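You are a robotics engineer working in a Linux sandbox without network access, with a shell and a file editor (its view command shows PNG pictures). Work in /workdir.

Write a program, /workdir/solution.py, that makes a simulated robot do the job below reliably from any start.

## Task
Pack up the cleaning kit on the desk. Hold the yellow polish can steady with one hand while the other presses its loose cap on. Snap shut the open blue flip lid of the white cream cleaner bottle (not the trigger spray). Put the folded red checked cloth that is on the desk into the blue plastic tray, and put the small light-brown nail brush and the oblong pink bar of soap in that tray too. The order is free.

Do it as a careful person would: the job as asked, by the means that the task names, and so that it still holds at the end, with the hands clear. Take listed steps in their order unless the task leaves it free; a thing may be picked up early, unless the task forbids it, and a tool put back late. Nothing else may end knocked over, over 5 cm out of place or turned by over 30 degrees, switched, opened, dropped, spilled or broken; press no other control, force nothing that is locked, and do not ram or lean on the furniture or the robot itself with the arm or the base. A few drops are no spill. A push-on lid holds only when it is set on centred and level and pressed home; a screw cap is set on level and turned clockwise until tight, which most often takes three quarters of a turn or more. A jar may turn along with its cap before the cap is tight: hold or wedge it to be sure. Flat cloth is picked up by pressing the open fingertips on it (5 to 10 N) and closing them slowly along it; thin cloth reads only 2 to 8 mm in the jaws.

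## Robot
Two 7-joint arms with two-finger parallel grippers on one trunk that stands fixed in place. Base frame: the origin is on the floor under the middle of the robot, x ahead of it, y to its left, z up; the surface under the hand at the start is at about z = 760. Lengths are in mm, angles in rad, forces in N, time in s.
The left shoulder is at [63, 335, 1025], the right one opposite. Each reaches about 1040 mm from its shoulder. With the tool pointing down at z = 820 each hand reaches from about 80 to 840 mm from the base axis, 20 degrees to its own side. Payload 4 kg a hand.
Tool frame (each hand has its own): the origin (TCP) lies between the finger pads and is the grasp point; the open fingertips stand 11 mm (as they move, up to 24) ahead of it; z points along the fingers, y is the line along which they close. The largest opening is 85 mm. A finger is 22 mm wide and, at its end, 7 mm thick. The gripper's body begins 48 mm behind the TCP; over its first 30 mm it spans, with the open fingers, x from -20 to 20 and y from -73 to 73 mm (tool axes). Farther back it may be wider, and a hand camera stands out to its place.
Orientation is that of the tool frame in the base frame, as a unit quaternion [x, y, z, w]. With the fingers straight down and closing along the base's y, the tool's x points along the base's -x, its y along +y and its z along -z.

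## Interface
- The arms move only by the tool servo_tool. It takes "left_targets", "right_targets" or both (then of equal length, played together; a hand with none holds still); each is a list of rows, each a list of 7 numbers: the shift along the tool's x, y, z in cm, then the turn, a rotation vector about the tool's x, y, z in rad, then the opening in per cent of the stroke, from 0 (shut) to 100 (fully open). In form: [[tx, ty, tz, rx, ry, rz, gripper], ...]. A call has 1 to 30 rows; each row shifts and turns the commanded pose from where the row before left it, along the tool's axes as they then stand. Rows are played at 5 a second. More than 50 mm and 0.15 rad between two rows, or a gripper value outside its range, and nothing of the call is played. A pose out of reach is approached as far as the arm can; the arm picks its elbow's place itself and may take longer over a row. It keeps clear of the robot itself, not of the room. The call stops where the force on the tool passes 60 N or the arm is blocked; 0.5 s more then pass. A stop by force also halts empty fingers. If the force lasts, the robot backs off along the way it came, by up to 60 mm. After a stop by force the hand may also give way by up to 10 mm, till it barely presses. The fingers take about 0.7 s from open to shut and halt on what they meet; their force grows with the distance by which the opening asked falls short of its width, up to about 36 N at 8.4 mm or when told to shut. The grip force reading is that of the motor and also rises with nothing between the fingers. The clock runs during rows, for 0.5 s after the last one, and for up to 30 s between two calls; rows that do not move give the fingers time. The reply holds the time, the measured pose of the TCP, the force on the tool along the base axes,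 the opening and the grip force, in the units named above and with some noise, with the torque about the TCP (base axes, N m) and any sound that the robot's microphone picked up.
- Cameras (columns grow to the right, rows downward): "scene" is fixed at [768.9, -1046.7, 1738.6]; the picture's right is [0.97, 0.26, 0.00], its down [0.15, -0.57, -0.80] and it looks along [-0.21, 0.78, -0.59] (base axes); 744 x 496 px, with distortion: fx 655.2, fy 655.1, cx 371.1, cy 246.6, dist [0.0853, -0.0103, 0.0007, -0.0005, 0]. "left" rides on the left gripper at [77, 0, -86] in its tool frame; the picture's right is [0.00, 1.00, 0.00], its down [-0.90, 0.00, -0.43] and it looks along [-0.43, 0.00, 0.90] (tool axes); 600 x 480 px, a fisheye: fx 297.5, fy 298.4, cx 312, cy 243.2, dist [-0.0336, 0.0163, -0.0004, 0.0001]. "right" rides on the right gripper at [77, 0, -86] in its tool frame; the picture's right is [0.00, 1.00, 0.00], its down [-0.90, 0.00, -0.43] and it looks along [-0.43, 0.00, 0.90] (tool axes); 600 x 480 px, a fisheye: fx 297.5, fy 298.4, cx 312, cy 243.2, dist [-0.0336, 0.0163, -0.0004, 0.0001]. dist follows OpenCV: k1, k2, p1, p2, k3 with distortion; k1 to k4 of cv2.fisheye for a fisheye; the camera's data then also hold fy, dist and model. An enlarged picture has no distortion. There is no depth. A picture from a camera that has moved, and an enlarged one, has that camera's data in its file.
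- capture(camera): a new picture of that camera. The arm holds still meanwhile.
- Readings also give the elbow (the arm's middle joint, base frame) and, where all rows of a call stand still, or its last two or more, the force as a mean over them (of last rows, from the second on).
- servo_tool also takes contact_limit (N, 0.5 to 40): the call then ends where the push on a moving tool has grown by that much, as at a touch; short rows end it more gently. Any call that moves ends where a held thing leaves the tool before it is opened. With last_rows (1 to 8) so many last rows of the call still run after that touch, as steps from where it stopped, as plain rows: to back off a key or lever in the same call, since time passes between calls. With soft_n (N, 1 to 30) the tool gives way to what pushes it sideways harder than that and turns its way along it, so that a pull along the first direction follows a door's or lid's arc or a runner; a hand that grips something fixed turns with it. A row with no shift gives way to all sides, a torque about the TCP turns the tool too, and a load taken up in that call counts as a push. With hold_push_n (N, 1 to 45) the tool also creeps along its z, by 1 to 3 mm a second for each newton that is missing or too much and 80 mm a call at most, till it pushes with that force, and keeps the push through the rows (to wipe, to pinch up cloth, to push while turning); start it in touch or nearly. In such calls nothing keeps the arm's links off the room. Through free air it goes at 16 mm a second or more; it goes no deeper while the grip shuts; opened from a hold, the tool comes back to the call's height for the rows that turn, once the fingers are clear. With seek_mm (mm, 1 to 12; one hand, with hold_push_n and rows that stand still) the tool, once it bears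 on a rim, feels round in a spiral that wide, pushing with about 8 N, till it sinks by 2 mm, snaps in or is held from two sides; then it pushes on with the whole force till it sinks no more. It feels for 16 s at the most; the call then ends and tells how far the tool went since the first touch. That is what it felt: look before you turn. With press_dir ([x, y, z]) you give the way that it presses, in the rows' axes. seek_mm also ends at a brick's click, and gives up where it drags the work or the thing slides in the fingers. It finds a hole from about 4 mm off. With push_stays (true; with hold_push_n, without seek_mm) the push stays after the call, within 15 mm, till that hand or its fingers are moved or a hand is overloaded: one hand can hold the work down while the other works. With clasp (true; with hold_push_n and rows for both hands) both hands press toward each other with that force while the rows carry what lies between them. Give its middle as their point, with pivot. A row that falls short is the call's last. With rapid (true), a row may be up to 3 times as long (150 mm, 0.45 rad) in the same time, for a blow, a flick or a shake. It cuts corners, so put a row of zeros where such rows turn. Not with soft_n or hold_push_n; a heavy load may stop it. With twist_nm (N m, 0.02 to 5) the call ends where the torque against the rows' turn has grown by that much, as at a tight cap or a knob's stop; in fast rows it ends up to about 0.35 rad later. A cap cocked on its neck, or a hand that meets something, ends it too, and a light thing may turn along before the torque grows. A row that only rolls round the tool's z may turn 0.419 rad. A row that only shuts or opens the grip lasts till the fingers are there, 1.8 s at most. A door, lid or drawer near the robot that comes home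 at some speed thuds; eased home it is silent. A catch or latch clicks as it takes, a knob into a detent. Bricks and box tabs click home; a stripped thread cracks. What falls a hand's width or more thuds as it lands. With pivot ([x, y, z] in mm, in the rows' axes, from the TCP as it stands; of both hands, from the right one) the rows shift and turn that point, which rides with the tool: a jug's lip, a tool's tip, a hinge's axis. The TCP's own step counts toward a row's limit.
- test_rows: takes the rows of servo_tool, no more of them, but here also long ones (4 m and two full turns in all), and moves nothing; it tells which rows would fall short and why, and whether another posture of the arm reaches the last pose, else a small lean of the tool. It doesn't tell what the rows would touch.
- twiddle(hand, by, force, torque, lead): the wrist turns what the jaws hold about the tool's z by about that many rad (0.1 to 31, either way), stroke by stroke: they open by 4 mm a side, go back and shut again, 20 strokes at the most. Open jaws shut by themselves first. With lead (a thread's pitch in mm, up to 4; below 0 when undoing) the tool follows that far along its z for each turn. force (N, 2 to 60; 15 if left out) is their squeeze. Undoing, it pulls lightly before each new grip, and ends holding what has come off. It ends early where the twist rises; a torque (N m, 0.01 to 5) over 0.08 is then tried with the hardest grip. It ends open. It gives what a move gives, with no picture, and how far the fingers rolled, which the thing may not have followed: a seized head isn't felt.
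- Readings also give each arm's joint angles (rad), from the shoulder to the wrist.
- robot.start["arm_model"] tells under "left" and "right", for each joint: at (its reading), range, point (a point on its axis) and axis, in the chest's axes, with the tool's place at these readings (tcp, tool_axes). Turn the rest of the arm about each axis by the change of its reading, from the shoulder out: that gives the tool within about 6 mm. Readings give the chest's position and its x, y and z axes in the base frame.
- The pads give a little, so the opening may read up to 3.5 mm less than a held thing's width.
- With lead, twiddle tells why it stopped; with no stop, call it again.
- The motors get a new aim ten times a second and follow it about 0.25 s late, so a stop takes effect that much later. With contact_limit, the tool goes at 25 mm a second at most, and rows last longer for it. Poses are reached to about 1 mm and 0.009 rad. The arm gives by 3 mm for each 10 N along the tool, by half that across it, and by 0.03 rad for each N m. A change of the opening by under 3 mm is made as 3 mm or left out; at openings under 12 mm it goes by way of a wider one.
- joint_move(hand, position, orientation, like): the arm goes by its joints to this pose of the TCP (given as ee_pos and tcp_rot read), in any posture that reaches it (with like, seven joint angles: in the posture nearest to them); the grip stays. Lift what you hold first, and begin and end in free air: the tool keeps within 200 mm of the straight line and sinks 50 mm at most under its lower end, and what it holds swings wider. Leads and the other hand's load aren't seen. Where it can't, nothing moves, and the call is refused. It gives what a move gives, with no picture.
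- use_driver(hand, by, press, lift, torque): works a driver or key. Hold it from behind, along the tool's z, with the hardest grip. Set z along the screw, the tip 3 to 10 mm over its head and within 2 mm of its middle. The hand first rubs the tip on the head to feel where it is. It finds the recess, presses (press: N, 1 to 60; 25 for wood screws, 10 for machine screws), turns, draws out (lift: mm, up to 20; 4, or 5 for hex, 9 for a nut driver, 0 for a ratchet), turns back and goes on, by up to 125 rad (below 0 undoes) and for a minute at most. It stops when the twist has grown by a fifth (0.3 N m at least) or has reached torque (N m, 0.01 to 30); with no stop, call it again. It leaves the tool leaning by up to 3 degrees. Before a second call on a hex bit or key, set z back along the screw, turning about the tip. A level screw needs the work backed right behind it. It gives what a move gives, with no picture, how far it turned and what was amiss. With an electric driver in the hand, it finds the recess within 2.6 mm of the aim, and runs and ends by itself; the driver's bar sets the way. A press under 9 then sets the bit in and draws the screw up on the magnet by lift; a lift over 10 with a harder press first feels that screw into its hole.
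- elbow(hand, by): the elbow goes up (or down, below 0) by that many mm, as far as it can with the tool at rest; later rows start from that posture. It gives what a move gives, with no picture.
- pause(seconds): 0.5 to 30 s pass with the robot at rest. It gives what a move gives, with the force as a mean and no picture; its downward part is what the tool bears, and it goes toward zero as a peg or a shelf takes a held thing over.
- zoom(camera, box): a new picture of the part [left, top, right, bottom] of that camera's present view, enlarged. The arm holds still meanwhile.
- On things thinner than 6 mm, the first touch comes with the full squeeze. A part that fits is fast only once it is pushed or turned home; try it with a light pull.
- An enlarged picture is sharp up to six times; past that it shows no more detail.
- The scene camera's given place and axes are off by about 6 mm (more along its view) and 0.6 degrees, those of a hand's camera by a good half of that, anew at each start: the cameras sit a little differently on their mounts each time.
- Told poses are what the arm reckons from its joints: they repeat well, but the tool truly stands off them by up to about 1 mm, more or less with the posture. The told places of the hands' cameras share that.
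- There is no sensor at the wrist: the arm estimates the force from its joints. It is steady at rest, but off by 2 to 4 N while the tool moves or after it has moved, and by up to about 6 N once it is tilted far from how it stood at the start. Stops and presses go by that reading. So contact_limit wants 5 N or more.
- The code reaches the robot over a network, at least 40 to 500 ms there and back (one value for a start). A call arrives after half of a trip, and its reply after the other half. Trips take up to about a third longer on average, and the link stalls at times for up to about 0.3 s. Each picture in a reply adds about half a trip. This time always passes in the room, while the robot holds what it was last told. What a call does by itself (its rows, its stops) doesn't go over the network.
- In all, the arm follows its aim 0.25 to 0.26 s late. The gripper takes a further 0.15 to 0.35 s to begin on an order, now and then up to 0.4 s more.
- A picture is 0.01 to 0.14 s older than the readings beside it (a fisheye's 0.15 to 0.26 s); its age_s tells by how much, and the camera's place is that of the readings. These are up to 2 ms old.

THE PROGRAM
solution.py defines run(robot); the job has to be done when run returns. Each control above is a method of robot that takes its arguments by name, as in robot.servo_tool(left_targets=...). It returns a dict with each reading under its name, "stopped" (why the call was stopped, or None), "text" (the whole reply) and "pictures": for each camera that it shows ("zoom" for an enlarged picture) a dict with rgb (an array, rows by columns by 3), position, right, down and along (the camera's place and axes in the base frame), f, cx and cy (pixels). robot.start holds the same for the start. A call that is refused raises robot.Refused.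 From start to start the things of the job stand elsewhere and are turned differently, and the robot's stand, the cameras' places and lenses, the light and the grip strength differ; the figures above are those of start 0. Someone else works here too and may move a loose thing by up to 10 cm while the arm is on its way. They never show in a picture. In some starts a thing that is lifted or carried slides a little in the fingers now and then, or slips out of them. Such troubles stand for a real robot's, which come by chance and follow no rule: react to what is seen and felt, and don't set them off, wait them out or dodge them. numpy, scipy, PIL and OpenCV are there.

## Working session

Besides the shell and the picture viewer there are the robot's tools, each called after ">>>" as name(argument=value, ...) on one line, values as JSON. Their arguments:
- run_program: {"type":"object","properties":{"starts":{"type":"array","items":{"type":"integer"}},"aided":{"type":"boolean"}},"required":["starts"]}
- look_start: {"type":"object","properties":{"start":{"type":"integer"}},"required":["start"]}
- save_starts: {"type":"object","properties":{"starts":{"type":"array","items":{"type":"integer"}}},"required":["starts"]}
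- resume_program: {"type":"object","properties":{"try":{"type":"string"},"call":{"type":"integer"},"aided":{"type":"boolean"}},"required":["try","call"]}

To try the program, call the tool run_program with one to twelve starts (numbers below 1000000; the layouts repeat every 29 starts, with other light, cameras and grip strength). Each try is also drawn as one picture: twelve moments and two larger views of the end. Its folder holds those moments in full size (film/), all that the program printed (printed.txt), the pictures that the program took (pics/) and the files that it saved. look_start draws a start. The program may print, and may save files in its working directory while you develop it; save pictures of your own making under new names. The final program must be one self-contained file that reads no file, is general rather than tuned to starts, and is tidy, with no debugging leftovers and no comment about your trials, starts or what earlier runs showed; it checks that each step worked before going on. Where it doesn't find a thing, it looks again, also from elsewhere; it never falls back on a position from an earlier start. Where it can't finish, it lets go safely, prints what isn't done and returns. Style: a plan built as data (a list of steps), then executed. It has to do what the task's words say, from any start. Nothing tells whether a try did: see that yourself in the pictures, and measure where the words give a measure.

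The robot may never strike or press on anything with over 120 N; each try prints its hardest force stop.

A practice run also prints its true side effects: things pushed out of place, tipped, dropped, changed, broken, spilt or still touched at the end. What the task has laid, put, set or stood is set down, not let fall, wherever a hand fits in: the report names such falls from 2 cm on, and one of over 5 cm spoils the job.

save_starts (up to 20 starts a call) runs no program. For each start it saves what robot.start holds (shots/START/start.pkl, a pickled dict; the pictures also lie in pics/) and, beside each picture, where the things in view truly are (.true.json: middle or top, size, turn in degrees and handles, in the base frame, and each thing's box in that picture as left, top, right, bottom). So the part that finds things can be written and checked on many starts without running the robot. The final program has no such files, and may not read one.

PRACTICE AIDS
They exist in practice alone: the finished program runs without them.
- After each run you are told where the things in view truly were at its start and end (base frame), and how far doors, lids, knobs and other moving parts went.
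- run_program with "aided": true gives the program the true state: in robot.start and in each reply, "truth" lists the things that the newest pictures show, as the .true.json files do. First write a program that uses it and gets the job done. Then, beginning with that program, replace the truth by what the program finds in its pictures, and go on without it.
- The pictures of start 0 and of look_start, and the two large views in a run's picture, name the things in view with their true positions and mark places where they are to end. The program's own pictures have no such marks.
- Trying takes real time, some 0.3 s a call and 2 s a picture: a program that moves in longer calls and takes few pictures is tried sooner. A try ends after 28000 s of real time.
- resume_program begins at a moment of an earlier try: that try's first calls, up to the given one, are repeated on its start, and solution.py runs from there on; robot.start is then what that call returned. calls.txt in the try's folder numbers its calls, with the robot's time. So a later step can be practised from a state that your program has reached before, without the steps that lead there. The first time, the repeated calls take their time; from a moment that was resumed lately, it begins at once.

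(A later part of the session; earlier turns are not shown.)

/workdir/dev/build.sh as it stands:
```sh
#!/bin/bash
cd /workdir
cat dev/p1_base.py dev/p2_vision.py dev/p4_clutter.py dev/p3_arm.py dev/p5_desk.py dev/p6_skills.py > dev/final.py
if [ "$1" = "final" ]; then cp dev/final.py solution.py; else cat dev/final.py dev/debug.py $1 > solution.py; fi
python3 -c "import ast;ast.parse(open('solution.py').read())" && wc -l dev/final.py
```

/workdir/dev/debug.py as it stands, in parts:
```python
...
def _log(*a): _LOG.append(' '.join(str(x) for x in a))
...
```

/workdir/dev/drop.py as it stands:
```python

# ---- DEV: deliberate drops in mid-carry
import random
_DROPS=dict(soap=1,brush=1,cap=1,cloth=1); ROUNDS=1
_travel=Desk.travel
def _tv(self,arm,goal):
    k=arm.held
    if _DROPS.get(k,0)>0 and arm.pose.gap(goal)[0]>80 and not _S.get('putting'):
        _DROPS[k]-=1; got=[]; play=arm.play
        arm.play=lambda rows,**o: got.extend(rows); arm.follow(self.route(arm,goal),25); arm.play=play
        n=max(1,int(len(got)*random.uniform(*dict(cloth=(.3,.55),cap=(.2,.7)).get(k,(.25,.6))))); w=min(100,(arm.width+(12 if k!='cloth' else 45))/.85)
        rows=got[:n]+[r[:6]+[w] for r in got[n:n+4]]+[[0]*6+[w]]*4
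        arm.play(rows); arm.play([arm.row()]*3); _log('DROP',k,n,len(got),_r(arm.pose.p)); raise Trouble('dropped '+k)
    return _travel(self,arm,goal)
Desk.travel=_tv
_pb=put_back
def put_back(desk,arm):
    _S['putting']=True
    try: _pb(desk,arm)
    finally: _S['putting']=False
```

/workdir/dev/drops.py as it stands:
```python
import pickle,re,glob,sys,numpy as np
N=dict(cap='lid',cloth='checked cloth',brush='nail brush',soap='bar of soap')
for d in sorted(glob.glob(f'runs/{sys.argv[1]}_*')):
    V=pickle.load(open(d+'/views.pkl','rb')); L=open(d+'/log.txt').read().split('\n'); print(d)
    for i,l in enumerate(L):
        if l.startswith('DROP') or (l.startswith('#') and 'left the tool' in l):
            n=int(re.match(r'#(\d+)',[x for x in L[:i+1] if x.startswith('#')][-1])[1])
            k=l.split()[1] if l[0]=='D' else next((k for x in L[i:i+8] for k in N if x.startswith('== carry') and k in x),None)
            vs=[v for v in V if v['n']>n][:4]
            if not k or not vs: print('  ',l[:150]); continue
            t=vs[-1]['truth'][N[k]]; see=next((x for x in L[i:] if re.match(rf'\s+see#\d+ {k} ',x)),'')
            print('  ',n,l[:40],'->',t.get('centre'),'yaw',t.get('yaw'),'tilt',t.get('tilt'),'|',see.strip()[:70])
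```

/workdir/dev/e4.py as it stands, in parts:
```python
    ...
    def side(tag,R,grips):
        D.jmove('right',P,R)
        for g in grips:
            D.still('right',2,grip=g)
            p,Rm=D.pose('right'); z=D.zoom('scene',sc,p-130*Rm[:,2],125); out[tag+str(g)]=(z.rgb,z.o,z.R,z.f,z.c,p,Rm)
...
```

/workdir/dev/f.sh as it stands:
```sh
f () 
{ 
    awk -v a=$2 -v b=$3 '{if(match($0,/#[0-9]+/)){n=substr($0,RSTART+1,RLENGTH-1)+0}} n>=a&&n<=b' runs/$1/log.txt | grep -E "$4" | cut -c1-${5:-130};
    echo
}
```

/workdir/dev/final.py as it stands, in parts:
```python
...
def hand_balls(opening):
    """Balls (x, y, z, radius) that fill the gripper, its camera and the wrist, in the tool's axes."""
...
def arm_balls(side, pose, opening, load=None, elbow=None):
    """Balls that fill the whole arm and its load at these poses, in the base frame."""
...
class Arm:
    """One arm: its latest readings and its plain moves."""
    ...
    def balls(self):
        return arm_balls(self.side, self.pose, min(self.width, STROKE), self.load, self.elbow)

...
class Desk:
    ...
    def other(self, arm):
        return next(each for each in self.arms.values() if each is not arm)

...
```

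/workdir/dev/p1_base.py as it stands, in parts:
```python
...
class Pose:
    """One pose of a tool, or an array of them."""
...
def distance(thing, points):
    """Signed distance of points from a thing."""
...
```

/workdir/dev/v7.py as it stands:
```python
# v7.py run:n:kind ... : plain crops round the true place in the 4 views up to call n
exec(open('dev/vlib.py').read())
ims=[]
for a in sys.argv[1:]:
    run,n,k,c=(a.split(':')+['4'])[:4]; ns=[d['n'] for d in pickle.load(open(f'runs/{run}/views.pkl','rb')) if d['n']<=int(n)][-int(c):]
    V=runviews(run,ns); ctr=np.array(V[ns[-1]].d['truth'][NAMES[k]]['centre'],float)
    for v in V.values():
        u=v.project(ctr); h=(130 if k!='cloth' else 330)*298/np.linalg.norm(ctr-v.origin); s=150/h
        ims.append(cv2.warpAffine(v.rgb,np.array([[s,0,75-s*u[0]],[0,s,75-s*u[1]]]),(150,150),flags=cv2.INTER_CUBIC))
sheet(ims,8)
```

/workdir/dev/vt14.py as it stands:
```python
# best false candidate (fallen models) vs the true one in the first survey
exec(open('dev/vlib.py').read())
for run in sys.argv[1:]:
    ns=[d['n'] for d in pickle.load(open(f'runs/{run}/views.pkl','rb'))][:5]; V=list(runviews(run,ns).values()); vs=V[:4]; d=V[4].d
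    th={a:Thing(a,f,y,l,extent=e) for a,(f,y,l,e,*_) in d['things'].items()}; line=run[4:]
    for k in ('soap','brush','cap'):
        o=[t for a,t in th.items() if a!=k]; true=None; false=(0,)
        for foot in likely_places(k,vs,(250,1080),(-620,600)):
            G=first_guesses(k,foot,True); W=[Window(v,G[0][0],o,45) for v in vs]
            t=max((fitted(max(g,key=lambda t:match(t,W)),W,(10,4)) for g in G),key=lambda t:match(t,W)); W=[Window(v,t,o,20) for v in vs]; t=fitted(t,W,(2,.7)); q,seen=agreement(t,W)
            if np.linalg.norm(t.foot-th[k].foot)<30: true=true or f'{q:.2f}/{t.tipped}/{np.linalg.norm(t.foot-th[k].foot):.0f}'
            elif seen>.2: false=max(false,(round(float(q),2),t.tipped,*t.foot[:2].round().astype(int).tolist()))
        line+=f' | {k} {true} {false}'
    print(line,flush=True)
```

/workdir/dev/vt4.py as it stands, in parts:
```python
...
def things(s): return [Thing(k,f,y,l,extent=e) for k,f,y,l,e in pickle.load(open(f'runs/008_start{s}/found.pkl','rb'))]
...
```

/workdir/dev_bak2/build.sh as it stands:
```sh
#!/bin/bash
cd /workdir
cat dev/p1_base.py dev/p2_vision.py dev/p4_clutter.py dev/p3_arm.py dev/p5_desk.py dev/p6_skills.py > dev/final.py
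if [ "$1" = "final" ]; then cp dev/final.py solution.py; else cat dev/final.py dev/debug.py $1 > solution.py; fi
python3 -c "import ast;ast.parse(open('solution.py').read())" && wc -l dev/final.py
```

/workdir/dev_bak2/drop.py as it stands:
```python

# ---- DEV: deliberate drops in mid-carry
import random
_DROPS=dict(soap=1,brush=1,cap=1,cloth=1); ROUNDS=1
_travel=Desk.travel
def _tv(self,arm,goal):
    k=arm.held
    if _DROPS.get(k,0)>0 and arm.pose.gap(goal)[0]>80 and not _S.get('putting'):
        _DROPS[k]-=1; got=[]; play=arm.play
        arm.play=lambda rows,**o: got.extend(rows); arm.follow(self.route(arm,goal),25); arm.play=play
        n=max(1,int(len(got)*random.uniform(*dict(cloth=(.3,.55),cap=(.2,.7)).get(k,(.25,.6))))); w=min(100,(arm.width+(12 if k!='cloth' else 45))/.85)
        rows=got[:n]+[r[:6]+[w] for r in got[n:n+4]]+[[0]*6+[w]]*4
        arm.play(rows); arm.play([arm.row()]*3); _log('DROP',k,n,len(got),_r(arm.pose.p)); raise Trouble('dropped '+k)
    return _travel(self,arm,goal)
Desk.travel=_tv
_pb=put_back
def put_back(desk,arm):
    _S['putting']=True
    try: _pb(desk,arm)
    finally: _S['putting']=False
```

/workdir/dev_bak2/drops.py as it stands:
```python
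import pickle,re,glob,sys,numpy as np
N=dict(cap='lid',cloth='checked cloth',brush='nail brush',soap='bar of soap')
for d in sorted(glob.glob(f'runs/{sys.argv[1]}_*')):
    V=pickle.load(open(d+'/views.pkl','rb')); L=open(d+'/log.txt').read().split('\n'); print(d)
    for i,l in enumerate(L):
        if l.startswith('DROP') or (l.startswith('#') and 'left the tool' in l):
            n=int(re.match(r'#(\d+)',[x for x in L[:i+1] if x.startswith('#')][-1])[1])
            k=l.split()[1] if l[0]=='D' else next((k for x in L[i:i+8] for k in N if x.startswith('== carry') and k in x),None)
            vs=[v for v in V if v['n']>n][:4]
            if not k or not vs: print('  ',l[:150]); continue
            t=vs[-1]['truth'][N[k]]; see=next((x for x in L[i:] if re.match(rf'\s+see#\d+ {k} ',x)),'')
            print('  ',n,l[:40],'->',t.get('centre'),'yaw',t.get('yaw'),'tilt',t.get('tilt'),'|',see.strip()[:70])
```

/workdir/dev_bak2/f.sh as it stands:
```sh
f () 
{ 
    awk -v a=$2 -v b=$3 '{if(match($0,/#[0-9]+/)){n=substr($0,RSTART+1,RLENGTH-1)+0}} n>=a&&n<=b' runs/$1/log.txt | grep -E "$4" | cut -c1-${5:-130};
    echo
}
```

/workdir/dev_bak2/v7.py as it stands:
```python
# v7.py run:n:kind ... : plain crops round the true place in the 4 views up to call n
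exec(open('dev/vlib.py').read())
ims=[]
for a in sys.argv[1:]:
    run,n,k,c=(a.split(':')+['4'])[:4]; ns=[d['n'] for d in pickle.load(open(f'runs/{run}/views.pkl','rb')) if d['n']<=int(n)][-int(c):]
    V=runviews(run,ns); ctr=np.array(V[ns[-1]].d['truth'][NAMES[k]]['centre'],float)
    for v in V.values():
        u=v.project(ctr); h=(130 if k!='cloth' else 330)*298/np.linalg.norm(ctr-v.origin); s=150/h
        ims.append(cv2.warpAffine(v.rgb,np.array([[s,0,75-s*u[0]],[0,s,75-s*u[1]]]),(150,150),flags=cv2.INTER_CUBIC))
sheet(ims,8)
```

```bash
cd /workdir && sed -e "s|q,seen=agreement(t,W)|q,seen=agreement(t,W); W2=[Window(v,t,o,45) for v in vs]; r=round(max(match(replace(t,yaw=t.yaw+rad(a)),W2) for a in (90,))/match(t,W2),2)|" -e "s|{q:.2f}/{t.tipped}/{np.linalg.norm(t.foot-th\[k\].foot):.0f}|{q:.2f} r{r}|" -e "s|t.tipped,\*t.foot|r,*t.foot|" -e "s/('soap','brush','cap')/('soap','brush')/" dev/vt14.py > /tmp/v.py && python3 /tmp/v.py $(cd runs; ls -d 016_* 018_*)
```

```text
start29 | soap 0.87 r0.48 (0.62, np.float64(0.64), 888, -450) | brush 0.86 r-0.03 (0,)
start31 | soap 0.83 r0.52 (0.65, np.float64(0.62), 888, -349) | brush 0.80 r-0.16 (0.61, np.float64(0.77), 605, -672)
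start32 | soap 0.90 r0.48 (0.63, np.float64(0.62), 891, -453) | brush 0.88 r-0.09 (0,)
start34 | soap 0.85 r0.5 (0.64, np.float64(0.68), 985, -349) | brush 0.90 r-0.14 (0.65, np.float64(0.7), 701, -665)
start35 | soap 0.90 r0.48 (0.63, np.float64(0.67), 936, -399) | brush 0.87 r-0.0 (0.63, np.float64(0.69), 652, -715)
start37 | soap 0.84 r0.49 (0.61, np.float64(0.59), 882, -395) | brush 0.87 r-0.09 (0.61, np.float64(0.78), 610, -713)
start30 | soap 0.85 r0.46 (0.61, np.float64(0.68), 932, -397) | brush 0.87 r-0.03 (0,)
start38 | soap 0.87 r0.46 (0.61, np.float64(0.58), 934, -449) | brush 0.84 r-0.11 (0,)
start39 | soap 0.85 r0.52 (0.64, np.float64(0.55), 934, -450) | brush 0.85 r-0.01 (0,)
start40 | soap 0.86 r0.5 (0.65, np.float64(0.68), 887, -400) | brush 0.78 r-0.02 (0,)
start41 | soap 0.87 r0.5 (0.64, np.float64(0.77), 885, -344) | brush 0.83 r0.03 (0.59, np.float64(0.89), 612, -667)
start43 | soap 0.84 r0.55 (0.62, np.float64(0.6), 938, -400) | brush 0.83 r-0.06 (0.6, np.float64(0.72), 653, -713)
```

```bash
cd /workdir && cat >> dev/debug.py <<'EOF'
_play=Arm.play
def _play2(self,rows,**o):
    start,w0=self.pose,self.width; r=_play(self,rows,**o); desk=_S.get('desk')
    if desk and desk.clutter:
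        P=[start]
        for row in ([] if r else rows): q=P[-1]; P.append(Pose(q.p+q.R@np.array(row[:3])*10,q.R@Rotation.from_rotvec(row[3:6]).as_matrix()))
        P.append(self.pose); P=Pose(np.array([q.p for q in P]),np.array([q.R for q in P]))
        B=arm_balls(self.side,P,min(max(w0,self.width),85)); B[-1]=arm_balls(self.side,self.pose,min(self.width,85),None,self.elbow); nf=np.r_[hand_balls(85)[:,2]<-60,np.ones(12,bool)]
        G={k:(distance(t,B[...,:3])-B[...,3]) for k,t in desk.things.items() if k!='cloth'}; G['clutter']=desk.clutter.distance(B[...,:3])-B[...,3]
        ob=desk.other(self).balls(); G['arm']=(cdist(B[...,:3].reshape(-1,3),ob[:,:3])-ob[:,3]).min(1).reshape(B.shape[:2])-B[...,3]
        for k,g in G.items():
            if k in _S.get('needs',()) and k!='tray' or k==self.held: g=np.where(nf,g,99)
            if g.min()<9: _log(f"   NEAR#{_S['n']}",self.side[0],k,f'{g.min():.0f} ball{np.argmin(g.min(0))}')
    return r
Arm.play=_play2
_co=carry_out
def carry_out(desk,step): _S['needs']=step.needs; _co(desk,step)
EOF
dev/build.sh dev/drop.py
```

```text
1660 dev/final.py
```

>>> run_program(starts=[38,39,40,42,44,45], aided=true)

```text
start 38: the program ran to its end; ended at 655 s after 276 calls; force stops 0; side effects: none; picture: runs/019_start38/film.png
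truly, at the start (base frame, mm): furniture polish can middle [862.0, -50.0, 857.0], turned 83.0 degrees; cream cleaner flip lid middle [620.0, -330.0, 987.0], turned to 80.0 degrees (shut 0.0, open 150.0); checked cloth middle [518.0, 177.0, 765.0], its own corners [[615.0, 81.0, 761.0], [603.0, 81.0, 768.0], [618.0, 123.0, 766.0], [614.0, 98.0, 764.0]], 25% lying open; blue plastic tray middle [454.0, -78.0, 790.0], turned -90.0 degrees; nail brush middle [853.0, 234.0, 777.0], turned 49.0 degrees; bar of soap middle [692.0, 195.0, 775.0], turned -84.0 degrees; cream cleaner middle [620.0, -350.0, 863.0], turned 0.0 degrees
truly, at the end (base frame, mm): furniture polish can middle [862.0, -50.0, 857.0], turned 83.0 degrees; cream cleaner flip lid middle [620.0, -350.0, 970.0], turned to -0.0 degrees (shut 0.0, open 150.0); checked cloth middle [392.0, -56.0, 788.0], its own corners [[469.0, -77.0, 771.0], [422.0, -69.0, 765.0], [410.0, -110.0, 767.0], [412.0, -107.0, 765.0]], 13% lying open; blue plastic tray middle [465.0, -80.0, 790.0], turned -90.0 degrees; nail brush middle [541.0, -139.0, 782.0], turned -45.0 degrees; bar of soap middle [531.0, -49.0, 779.0], turned -30.0 degrees; cream cleaner middle [620.0, -350.0, 863.0], turned 0.0 degrees
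truly, parts that move: cream cleaner flip lid turns from 0 (shut) to 150 (open) degrees: 80 at the start, -0 to 80 on the way, -0 at the end; spray bottle trigger turns from 0 (shut) to 20 (open) degrees: -0 at the start, -0 to -0 on the way, -0 at the end
#47 dropped cloth
#105 dropped soap
#156 dropped brush
#214 dropped cap
#238 no grasp reaches the fallen cap
#256 no grasp reaches the fallen cap
#275 no grasp reaches the fallen cap
Not done: press the cap on the can

start 39: the program ran to its end; ended at 728 s after 335 calls; force stops 0; side effects: none; picture: runs/019_start39/film.png
truly, at the start (base frame, mm): furniture polish can middle [905.0, -141.0, 857.0], turned 130.0 degrees; cream cleaner flip lid middle [620.0, -330.0, 987.0], turned to 80.0 degrees (shut 0.0, open 150.0); checked cloth middle [518.0, 177.0, 765.0], its own corners [[615.0, 81.0, 761.0], [603.0, 81.0, 768.0], [618.0, 123.0, 766.0], [614.0, 98.0, 764.0]], 25% lying open; blue plastic tray middle [414.0, -204.0, 790.0], turned -178.0 degrees; nail brush middle [873.0, 264.0, 777.0], turned -96.0 degrees; bar of soap middle [720.0, 276.0, 775.0], turned -55.0 degrees
truly, at the end (base frame, mm): furniture polish can middle [870.0, -122.0, 857.0], turned 130.0 degrees; cream cleaner flip lid middle [620.0, -350.0, 970.0], turned to -0.0 degrees (shut 0.0, open 150.0); checked cloth middle [416.0, -150.0, 780.0], its own corners [[390.0, -83.0, 769.0], [438.0, -115.0, 765.0], [461.0, -75.0, 773.0], [475.0, -74.0, 768.0]], 16% lying open; blue plastic tray middle [414.0, -204.0, 790.0], turned -178.0 degrees; nail brush middle [465.0, -263.0, 781.0], turned 137.0 degrees; bar of soap middle [366.0, -258.0, 779.0], turned -27.0 degrees; cream cleaner middle [620.0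, -350.0, 863.0], turned 0.0 degrees
truly, parts that move: cream cleaner flip lid turns from 0 (shut) to 150 (open) degrees: 80 at the start, -0 to 80 on the way, -0 at the end; spray bottle trigger turns from 0 (shut) to 20 (open) degrees: -0 at the start, -0 to -0 on the way, -0 at the end
#46 dropped cloth
#96 dropped soap
#140 the brush is not quite where it was
#151 dropped brush
#211 dropped cap
All done.

start 40: the program ran to its end; ended at 719 s after 307 calls; force stops 0; side effects: seam brush was dropped, not set down; nail brush was let fall 7 cm into its place; picture: runs/019_start40/film.png
truly, at the start (base frame, mm): furniture polish can middle [748.0, 25.0, 857.0], turned -160.0 degrees; cream cleaner flip lid middle [570.0, -280.0, 987.0], turned to 80.0 degrees (shut 0.0, open 150.0); checked cloth middle [468.0, 227.0, 765.0], its own corners [[565.0, 131.0, 761.0], [553.0, 131.0, 768.0], [568.0, 173.0, 766.0], [564.0, 148.0, 764.0]], 25% lying open; blue plastic tray middle [480.0, -96.0, 790.0], turned 72.0 degrees; nail brush middle [640.0, 302.0, 777.0], turned -178.0 degrees; bar of soap middle [825.0, 146.0, 775.0], turned 98.0 degrees; cream cleaner middle [570.0, -300.0, 863.0], turned 0.0 degrees
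truly, at the end (base frame, mm): furniture polish can middle [748.0, 25.0, 857.0], turned -160.0 degrees; cream cleaner flip lid middle [570.0, -300.0, 970.0], turned to -0.0 degrees (shut 0.0, open 150.0); checked cloth middle [430.0, -42.0, 785.0], its own corners [[456.0, -63.0, 765.0], [439.0, -109.0, 768.0], [431.0, -135.0, 773.0], [413.0, -143.0, 765.0]], 14% lying open; blue plastic tray middle [477.0, -95.0, 790.0], turned 70.0 degrees; nail brush middle [630.0, 46.0, 777.0], turned 141.0 degrees; bar of soap middle [535.0, -162.0, 779.0], turned 129.0 degrees; cream cleaner middle [570.0, -300.0, 863.0], turned 0.0 degrees; spray bottle trigger middle [894.0, 294.0, 985.0], turned to -0.0 degrees (shut 0.0, open 20.0); tumbler middle [770.0, -630.0, 806.0], turned 0.0 degrees
truly, parts that move: cream cleaner flip lid turns from 0 (shut) to 150 (open) degrees: 80 at the start, -0 to 80 on the way, -0 at the end; spray bottle trigger turns from 0 (shut) to 20 (open) degrees: -0 at the start, -0 to -0 on the way, -0 at the end
#45 dropped cloth
#98 dropped soap
#149 dropped brush
#168 the brush is out of reach
#186 the brush is out of reach
#216 the brush had to be drawn out first
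#233 dropped cap
#261 no grasp reaches the fallen cap
#284 no grasp reaches the fallen cap
#306 no grasp reaches the fallen cap
Not done: put the nail brush in the tray; press the cap on the can

start 42: the program ran to its end; ended at 758 s after 305 calls; force stops 0; side effects: seam brush was dropped, not set down; nail brush was let fall 8 cm into its place; picture: runs/019_start42/film.png
truly, at the start (base frame, mm): furniture polish can middle [737.0, 276.0, 857.0], turned -100.0 degrees; cream cleaner flip lid middle [620.0, -230.0, 987.0], turned to 80.0 degrees (shut 0.0, open 150.0); checked cloth middle [518.0, 277.0, 765.0], its own corners [[615.0, 181.0, 761.0], [603.0, 181.0, 768.0], [618.0, 223.0, 766.0], [614.0, 198.0, 764.0]], 25% lying open; blue plastic tray middle [417.0, 7.0, 790.0], turned -2.0 degrees; nail brush middle [849.0, -9.0, 777.0], turned -166.0 degrees; bar of soap middle [891.0, 214.0, 775.0], turned 22.0 degrees; cream cleaner middle [620.0, -250.0, 863.0], turned 0.0 degrees
truly, at the end (base frame, mm): furniture polish can middle [742.0, 281.0, 857.0], turned -110.0 degrees; cream cleaner flip lid middle [620.0, -250.0, 970.0], turned to -0.0 degrees (shut 0.0, open 150.0); checked cloth middle [390.0, 75.0, 787.0], its own corners [[483.0, 99.0, 768.0], [462.0, 48.0, 766.0], [364.0, -19.0, 765.0], [334.0, -23.0, 765.0]], 15% lying open; blue plastic tray middle [416.0, 7.0, 790.0], turned -3.0 degrees; nail brush middle [547.0, 26.0, 778.0], turned -94.0 degrees; bar of soap middle [446.0, -71.0, 779.0], turned -63.0 degrees; lid middle [742.0, 281.0, 950.0], turned 5.0 degrees; cream cleaner middle [620.0, -250.0, 863.0], turned 0.0 degrees; coaster middle [660.0, -690.0, 763.0], turned 0.0 degrees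; spray bottle trigger middle [944.0, 344.0, 985.0], turned to -0.0 degrees (shut 0.0, open 20.0)
truly, parts that move: cream cleaner flip lid turns from 0 (shut) to 150 (open) degrees: 80 at the start, -0 to 80 on the way, -0 at the end; spray bottle trigger turns from 0 (shut) to 20 (open) degrees: -0 at the start, -0 to -0 on the way, -0 at the end
#44 dropped cloth
#87 the soap is not quite where it was
#111 dropped soap
#162 dropped brush
#183 the brush is nowhere to be seen
#203 the brush is nowhere to be seen
#222 the brush is nowhere to be seen
#240 dropped cap
Not done: put the nail brush in the tray

start 44: the program ran to its end; ended at 726 s after 296 calls; force stops 0; side effects: none; picture: runs/019_start44/film.png
truly, at the start (base frame, mm): furniture polish can middle [893.0, -129.0, 857.0], turned -15.0 degrees; cream cleaner flip lid middle [620.0, -280.0, 987.0], turned to 80.0 degrees (shut 0.0, open 150.0); checked cloth middle [518.0, 227.0, 765.0], its own corners [[615.0, 131.0, 761.0], [603.0, 131.0, 768.0], [618.0, 173.0, 766.0], [614.0, 148.0, 764.0]], 25% lying open; blue plastic tray middle [531.0, -75.0, 790.0], turned 179.0 degrees; nail brush middle [760.0, 112.0, 777.0], turned -72.0 degrees; bar of soap middle [774.0, 274.0, 775.0], turned 57.0 degrees; cream cleaner middle [620.0, -300.0, 863.0], turned 0.0 degrees
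truly, at the end (base frame, mm): furniture polish can middle [856.0, -35.0, 857.0], turned -14.0 degrees; cream cleaner flip lid middle [620.0, -300.0, 970.0], turned to -0.0 degrees (shut 0.0, open 150.0); checked cloth middle [538.0, -23.0, 781.0], its own corners [[589.0, 34.0, 765.0], [598.0, 40.0, 776.0], [546.0, 47.0, 770.0], [558.0, 45.0, 775.0]], 15% lying open; blue plastic tray middle [531.0, -75.0, 790.0], turned 179.0 degrees; nail brush middle [485.0, -104.0, 782.0], turned -16.0 degrees; bar of soap middle [566.0, -146.0, 779.0], turned -133.0 degrees; cream cleaner middle [620.0, -300.0, 863.0], turned 0.0 degrees
truly, parts that move: cream cleaner flip lid turns from 0 (shut) to 150 (open) degrees: 80 at the start, -0 to 80 on the way, -0 at the end; spray bottle trigger turns from 0 (shut) to 20 (open) degrees: -0 at the start, -0 to -0 on the way, -0 at the end
#43 dropped cloth
#90 dropped soap
#141 dropped brush
#203 dropped cap
All done.

start 45: the program ran to its end; ended at 645 s after 269 calls; force stops 0; side effects: none; picture: runs/019_start45/film.png
truly, at the start (base frame, mm): furniture polish can middle [847.0, -73.0, 857.0], turned -43.0 degrees; cream cleaner flip lid middle [570.0, -280.0, 987.0], turned to 80.0 degrees (shut 0.0, open 150.0); checked cloth middle [468.0, 227.0, 765.0], its own corners [[565.0, 131.0, 761.0], [553.0, 131.0, 768.0], [568.0, 173.0, 766.0], [564.0, 148.0, 764.0]], 25% lying open; blue plastic tray middle [503.0, -94.0, 790.0], turned -79.0 degrees; nail brush middle [661.0, 162.0, 777.0], turned -171.0 degrees; bar of soap middle [687.0, 292.0, 775.0], turned 58.0 degrees; cream cleaner middle [570.0, -300.0, 863.0], turned 0.0 degrees
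truly, at the end (base frame, mm): furniture polish can middle [770.0, -29.0, 857.0], turned -44.0 degrees; cream cleaner flip lid middle [570.0, -300.0, 970.0], turned to -0.0 degrees (shut 0.0, open 150.0); checked cloth middle [440.0, -99.0, 786.0], its own corners [[462.0, -205.0, 773.0], [420.0, -155.0, 768.0], [396.0, -185.0, 782.0], [390.0, -182.0, 768.0]], 15% lying open; blue plastic tray middle [503.0, -94.0, 790.0], turned -79.0 degrees; nail brush middle [572.0, -29.0, 782.0], turned 146.0 degrees; bar of soap middle [587.0, -110.0, 779.0], turned 159.0 degrees; cream cleaner middle [570.0, -300.0, 863.0], turned 0.0 degrees; spray bottle trigger middle [894.0, 294.0, 985.0], turned to -0.0 degrees (shut 0.0, open 20.0); tumbler middle [770.0, -630.0, 806.0], turned 0.0 degrees
truly, parts that move: cream cleaner flip lid turns from 0 (shut) to 150 (open) degrees: 80 at the start, -0 to 80 on the way, -0 at the end; spray bottle trigger turns from 0 (shut) to 20 (open) degrees: -0 at the start, -0 to -0 on the way, -0 at the end
#44 dropped cloth
#92 dropped soap
#143 dropped brush
#202 dropped cap
#233 no grasp reaches the fallen cap
#250 no grasp reaches the fallen cap
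#268 no grasp reaches the fallen cap
Not done: press the cap on the can
```

```bash
cd /workdir && source dev/f.sh; python3 dev/drops.py 019 | grep -v cloth | cut -c1-140; for r in runs/019_*; do echo $r; grep -h NEAR $r/log.txt | tr -s ' ' | sed 's/NEAR//' | tr '\n' ';'; echo; done; f 019_start40 160 232 'see.*brush|JUMP|TROU|STOP' 150; python3 dev/v7.py 019_start42:175:brush:4 019_start42:183:brush:4 019_start38:237:cap:3 019_start40:260:cap:3 019_start45:232:cap:2
```

```text
runs/019_start38
   #41 t96 l 25 8 [526.5,183.3,779.1] [-0,0] F[-1,1,-1] w77.2 J[0.2,1.7,-0.2,0.7,-0.2] STOP r4 the held thing left the tool  
   #72 t184 r 25 8 [461.8,-37,780.3] [53,0] F[0,-0,-1] w70.5 J[-0.4,1.7,0.4,0.8,-0] STOP r3 the held thing left the tool  
   #73 t185 r 3 8 [462.1,-36.5,780.8] [53,0] F[-0,-2,0] w68.1 J[-0.4,1.7,0.4,0.8,-0] STOP r3 the held thing left the tool  
   #74 t187 r 21 8 [462.8,-33.7,783.6] [53,1] F[-1,-1,-1] w59.3 J[-0.4,1.7,0.4,0.8,-0] STOP r3 the held thing left the tool  
   #76 t195 r 18 8 [464.1,-31.4,788.1] [54,1] F[-1,0,-1] w19.5 J[-0.4,1.6,0.4,0.8,-0] STOP r13 the held thing left the tool  
   105 DROP soap 3 14 [616,67,868] -> [659.0, 127.0, 775.0] yaw -61.0 tilt 0 | see#117 soap 4 [659,128] 119  q0.89 err[0,1] -0d z775 tilt0
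   156 DROP brush 12 28 [700,27,870] -> [739.0, 32.0, 777.0] yaw -1.0 tilt 77 | see#168 brush 4 [739,36] -1 tip1 q0.84 err[0,4] -0d z777 til
   214 DROP cap 6 13 [860,-91,1015] -> [851.0, -190.0, 789.0] yaw 180.0 tilt 90 | see#231 cap 4 [849,-188] 180 tip1 q0.90 err[-2,2] z789 til
runs/019_start39
   96 DROP soap 12 29 [451,26,862] -> [493.0, 83.0, 775.0] yaw -10.0 tilt 0 | see#107 soap 4 [493,83] -11  q0.86 err[-0,-0] -1d z775 tilt0
   151 DROP brush 9 26 [604,-8,870] -> [630.0, 60.0, 777.0] yaw -136.0 tilt 0 | see#162 brush 4 [631,60] 45  q0.84 err[1,0] 1d z777 tilt0
   211 DROP cap 5 12 [805,-135,1012] -> [902.0, -184.0, 789.0] yaw -58.0 tilt 90 | see#227 cap 4 [901,-181] 119 tip1 q0.84 err[-1,3] z789 ti
runs/019_start40
   #71 t181 r 25 8 [448.7,-26.4,781.8] [43,1] F[1,-2,3] w73.7 J[-0.4,1.7,0.5,0.8,-0.3] STOP r5 the held thing left the tool  
   98 DROP soap 7 22 [630,54,873] -> [675.0, 94.0, 775.0] yaw 109.0 tilt 0 | see#111 soap 4 [674,92] 106  q0.88 err[-1,-2] -3d z775 tilt0
   149 DROP brush 8 17 [593,26,876] -> [630.0, -5.0, 777.0] yaw 153.0 tilt 180 | see#161 brush 4 [630,-6] -25 tip2 q0.80 err[0,-1] 2d z777 t
   233 DROP cap 5 13 [777,-30,1018] -> [927.0, -25.0, 786.0] yaw -174.0 tilt 180 | see#249 cap 4 [927,-27] 0  q0.83 err[-0,-2] z786 tilt180
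runs/019_start42
   111 DROP soap 7 24 [684,90,855] -> [734.0, 112.0, 775.0] yaw -37.0 tilt 11 | see#123 soap 4 [735,110] 143  q0.91 err[1,-2] 0d z775 tilt11
   162 DROP brush 12 23 [497,-16,881] -> [547.0, 26.0, 778.0] yaw -94.0 tilt 90 | see#175 brush 4 NONE {'centre': [547.0, 26.0, 778.0], 'yaw
   240 DROP cap 10 23 [765,222,949] -> [781.0, 398.0, 786.0] yaw -5.0 tilt 0 | see#256 cap 4 [783,396] 0  q0.84 err[2,-2] z786 tilt0
runs/019_start44
   90 DROP soap 11 21 [645,-59,924] -> [728.0, -5.0, 775.0] yaw -131.0 tilt 180 | see#102 soap 4 [728,-5] 52  q0.85 err[0,-0] 3d z775 tilt18
   141 DROP brush 4 17 [633,18,891] -> [816.0, 54.0, 778.0] yaw -159.0 tilt 90 | see#154 brush 4 [817,53] 207 tip1 q0.72 err[1,-1] 6d z778 t
   203 DROP cap 7 13 [842,-48,1012] -> [903.0, -78.0, 789.0] yaw 140.0 tilt 90 | see#218 cap 4 [907,-79] 139 tip1 q0.83 err[4,-1] z789 tilt9
runs/019_start45
   92 DROP soap 8 18 [593,39,886] -> [607.0, 119.0, 775.0] yaw 10.0 tilt 0 | see#104 soap 4 [609,120] 190  q0.87 err[2,1] 0d z775 tilt0
   143 DROP brush 4 11 [607,25,877] -> [694.0, 215.0, 778.0] yaw 143.0 tilt 90 | see#153 brush 4 [697,213] 323 tip1 q0.88 err[3,-2] 0d z778 
   202 DROP cap 5 13 [760,-84,1004] -> [938.0, -93.0, 820.0] yaw -98.0 tilt 90 | see#218 cap 4 NONE {'centre': [938.0, -93.0, 820.0], 'yaw':
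runs/019_start38

runs/019_start39
 #330 l can -42 ball8;
runs/019_start40
 #206 r tray 2 ball2; #207 r tray 2 ball2; #259 r clutter 8 ball7; #260 r clutter 8 ball7;
runs/019_start42
 #96 r can -2 ball1; #97 r can 4 ball9;
runs/019_start44
 #244 r bottle 3 ball37; #244 r cap 6 ball21; #245 r bottle 3 ball37; #245 r cap 7 ball21;
runs/019_start45
 #118 l brush 8 ball6; #119 l brush 8 ball6;
   see#161 brush 4 [630,-6] -25 tip2 q0.80 err[0,-1] 2d z777 tilt180
   see#168 brush 3 [630,-7] -26 tip2 q0.84 err[0,-2] 1d z777 tilt180
TROUBLE the brush is out of reach
   see#179 brush 4 [629,-7] -26 tip2 q0.76 err[-1,-2] 1d z777 tilt180
   see#186 brush 3 [629,-7] -26 tip2 q0.84 err[-1,-2] 1d z777 tilt180
TROUBLE the brush is out of reach
   see#196 brush 4 [629,-7] -26 tip2 q0.81 err[-1,-2] 1d z777 tilt180
   see#203 brush 3 [629,-7] -26 tip2 q0.86 err[-1,-2] 1d z777 tilt180
#206 t474 r 24 6 [630.2,-2.5,819.6] [60,15] F[2,-3,1] w0.0 J[-0.6,1.3,0.4,0.8,0.3] STOP r24 touch  
   JUMP#206-207 nail brush [630,-5,777] [630,47,777] 153.0 141.0 180
   see#216 brush 3 [631,46] 140 tip2 q0.86 err[1,-0] -1d z777 tilt180
TROUBLE the brush had to be drawn out first
```

View /workdir/view/a.png

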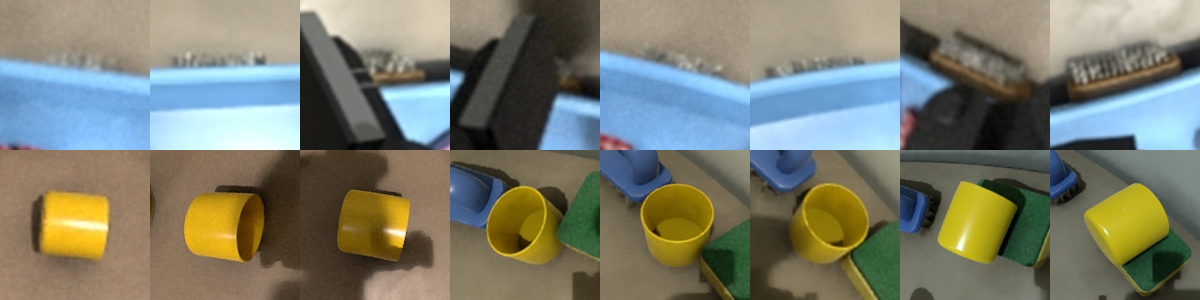

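```bash
cd /workdir && source dev/f.sh; f 019_start42 82 100 '.' 140; f 019_start44 238 250 '.' 140; f 019_start38 228 238 'see|TROU' 140
```

```text
#82 t208 l 4 [361.2,104.9,891.4] [-37,12] F[-1,0,-1] w85.3 J[-0.2,2.2,0.1,0.5,-0.1]   
#84 t211 l 4 [430.3,196.8,890.4] [-37,12] F[2,0,-1] w85.3 J[-0.2,2.1,-0,0.5,0.4]   
   see#85 cloth 3 [398,70] 90  [168,168,30] err[7,-6] z787 tiltNone
== carry_out put the soap in the tray cpu25
   JUMP#85-86 bar of soap [891,214,775] [838,253,775] 22.0 9.0 0
#86 t215 l 15 [831.9,173.4,847.7] [31,44] F[1,1,0] w85.3 J[0.8,1,-0.1,0.7,-1]   
   JUMP#86-87 bar of soap [838,253,775] [831,258,775] 9.0 7.0 0
   see#87 soap 1 [838,252] 10  q0.90 err[7,-6] 3d z775 tilt0
TROUBLE the soap is not quite where it was
== let_go left cpu26
== let_go right cpu26
== carry_out put the soap in the tray cpu26
   JUMP#87-88 bar of soap [831,258,775] [826,262,775] 7.0 7.0 0
#88 t221 l 17 [537.2,478.4,1129.2] [-5,15] F[0,-0,-2] w85.3 J[0.4,1.3,-0.3,1.4,0.6]   
#89 t223 l swing [540.3,479.6,1129.8] [-5,14] F[0,1,-1] w85.3 J[0,1.3,-0.1,1.4,0.5]   
#90 t231 r swing [699.9,-379.5,1130.1] [-4,88] F[-2,-4,-1] w85.3 J[0,2.2,0,-1,-0]   
#91 t236 r 19 [668.5,177.2,890.6] [54,85] F[-3,-3,1] w85.3 J[-0.2,1.6,0.5,-1.1,-0]   
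   see#92 can 1 [741,282] 0  q0.84 err[4,6] z857 tilt0
   edge can [737.8,277,920.8] err [0.8,1,0.8]
#93 t240 r 13 14 [702.5,229.1,881.9] [54,85] F[-4,-3,1] w85.3 J[-0.2,1.4,0.5,-0.9,-0]   
   see#94 can 1 [740,280] 0  q0.85 err[3,4] z857 tilt0
   edge can [736.2,275.2,921.5] err [-0.8,-0.8,1.5]
#95 t244 r 12 14 [736.6,274.9,878.4] [54,85] F[-4,-2,0] w85.3 J[-0.2,1.1,0.5,-0.8,-0.1]   
#96 t246 r 2 [736.1,275.4,878.7] [54,85] F[-3,-4,2] w56.0 J[-0.2,1.1,0.5,-0.8,-0.1]   
   NEAR#96 r can -2 ball1
#97 t249 r 10 [690.9,353.5,884.6] [54,85] F[-3,-3,-3] w56.0 J[-0.2,1.1,0.3,-0.7,0]   [can [-21,1,3] t0]
   NEAR#97 r can 4 ball9
#98 t251 r 6 6 [691.6,354.3,878.9] [54,85] F[-3,-2,0] w56.0 J[-0.2,1,0.3,-0.7,0] STOP r6 touch  [can [-21,1,3] t0]
#99 t253 r 2 [691.1,353.9,879] [54,85] F[-3,-2,0] w85.3 J[-0.2,1.1,0.3,-0.7,0]   [can [-22,0,2] t0]
#100 t255 r 9 [620,256.7,889.2] [54,85] F[-3,-1,0] w85.3 J[-0.2,1.6,0.3,-1,0.1]   

#238 t572 l 11 [699.4,379.8,1129.4] [4,88] F[-1,3,1] w85.2 J[-0,2.2,0,-1,-0]   
#239 t580 l swing [540.1,480.3,1130.1] [-5,14] F[-1,0,-0] w85.2 J[-0,1.3,-0.1,1.4,0.5]   
#240 t586 r 18 [851.5,-104,853.7] [27,45] F[1,2,1] w85.2 J[-0.3,1.2,0.2,0.2,0.2]   
   see#241 cap 1 [907,-74] 138 tip1 q0.89 err[4,4] z789 tilt90
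#242 t588 r 9 14 [877.6,-88.8,822.7] [26,45] F[0,3,1] w85.2 J[-0.3,1,0.2,0.2,0.1]   
   see#243 cap 1 [906,-75] 139 tip1 q0.89 err[3,3] z789 tilt90
#244 t592 r 10 14 [904.7,-74.7,789.2] [27,45] F[-2,2,2] w85.2 J[-0.3,0.9,0.2,0.3,0.2]   
   NEAR#244 r bottle 3 ball37
   NEAR#244 r cap 6 ball21
#245 t594 r 2 [905,-75,790.5] [27,45] F[-0,3,4] w52.4 J[-0.3,0.9,0.2,0.3,0.2]   
   NEAR#245 r bottle 3 ball37
   NEAR#245 r cap 7 ball21
#246 t595 r 3 [904.7,-74.5,834.5] [27,45] F[-0,2,0] w52.4 J[-0.3,0.8,0.2,0.4,0.2]   [cap [-4,1,-1] t90]
#247 t603 r 29 [420.7,198.9,832.3] [140,-30] F[-2,1,1] w52.4 J[-0.3,0.8,0.8,1.5,1]   [cap [-3,-1,-0] t15]
#248 t607 r 17 6 [420.6,199.8,790.4] [140,-30] F[-1,2,-1] w52.4 J[-0.3,0.8,0.8,1.4,1] STOP r17 touch  [cap [-0,-0,-2] t7]
#249 t609 r 2 [420.3,200.1,790.4] [140,-30] F[-1,2,-1] w85.2 J[-0.3,0.8,0.8,1.4,1]   [cap [6,-2,2] t0]
#250 t611 r 7 [385,228.4,868.7] [140,-30] F[-1,1,-0] w85.2 J[-0.3,0.6,0.8,1.6,1]   

   see#231 can 4 [864,-49] 0  q0.78 err[2,1] z857 tilt0
   see#231 cap 4 [849,-188] 180 tip1 q0.90 err[-2,2] z789 tilt90
   see#231 bottle 4 [620,-349] 85 lid0 q0.86 err[0,1] -5d z863 tilt0
   see#231 tray 4 [463,-79] 180  q0.88 err[-2,1] -0d z790 tilt0
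   see#231 cloth 4 [407,-48] 90  [132,144,30] err[15,8] z788 tiltNone
   see#231 soap 4 [529,-50] -30  q0.83 err[-2,-1] -0d z779 tilt0
   see#231 brush 4 [542,-138] 314 tip1 q0.77 err[1,1] -1d z782 tilt90
   see#238 cap 3 [852,-188] 181 tip1 q0.88 err[1,2] z789 tilt90
TROUBLE no grasp reaches the fallen cap
```

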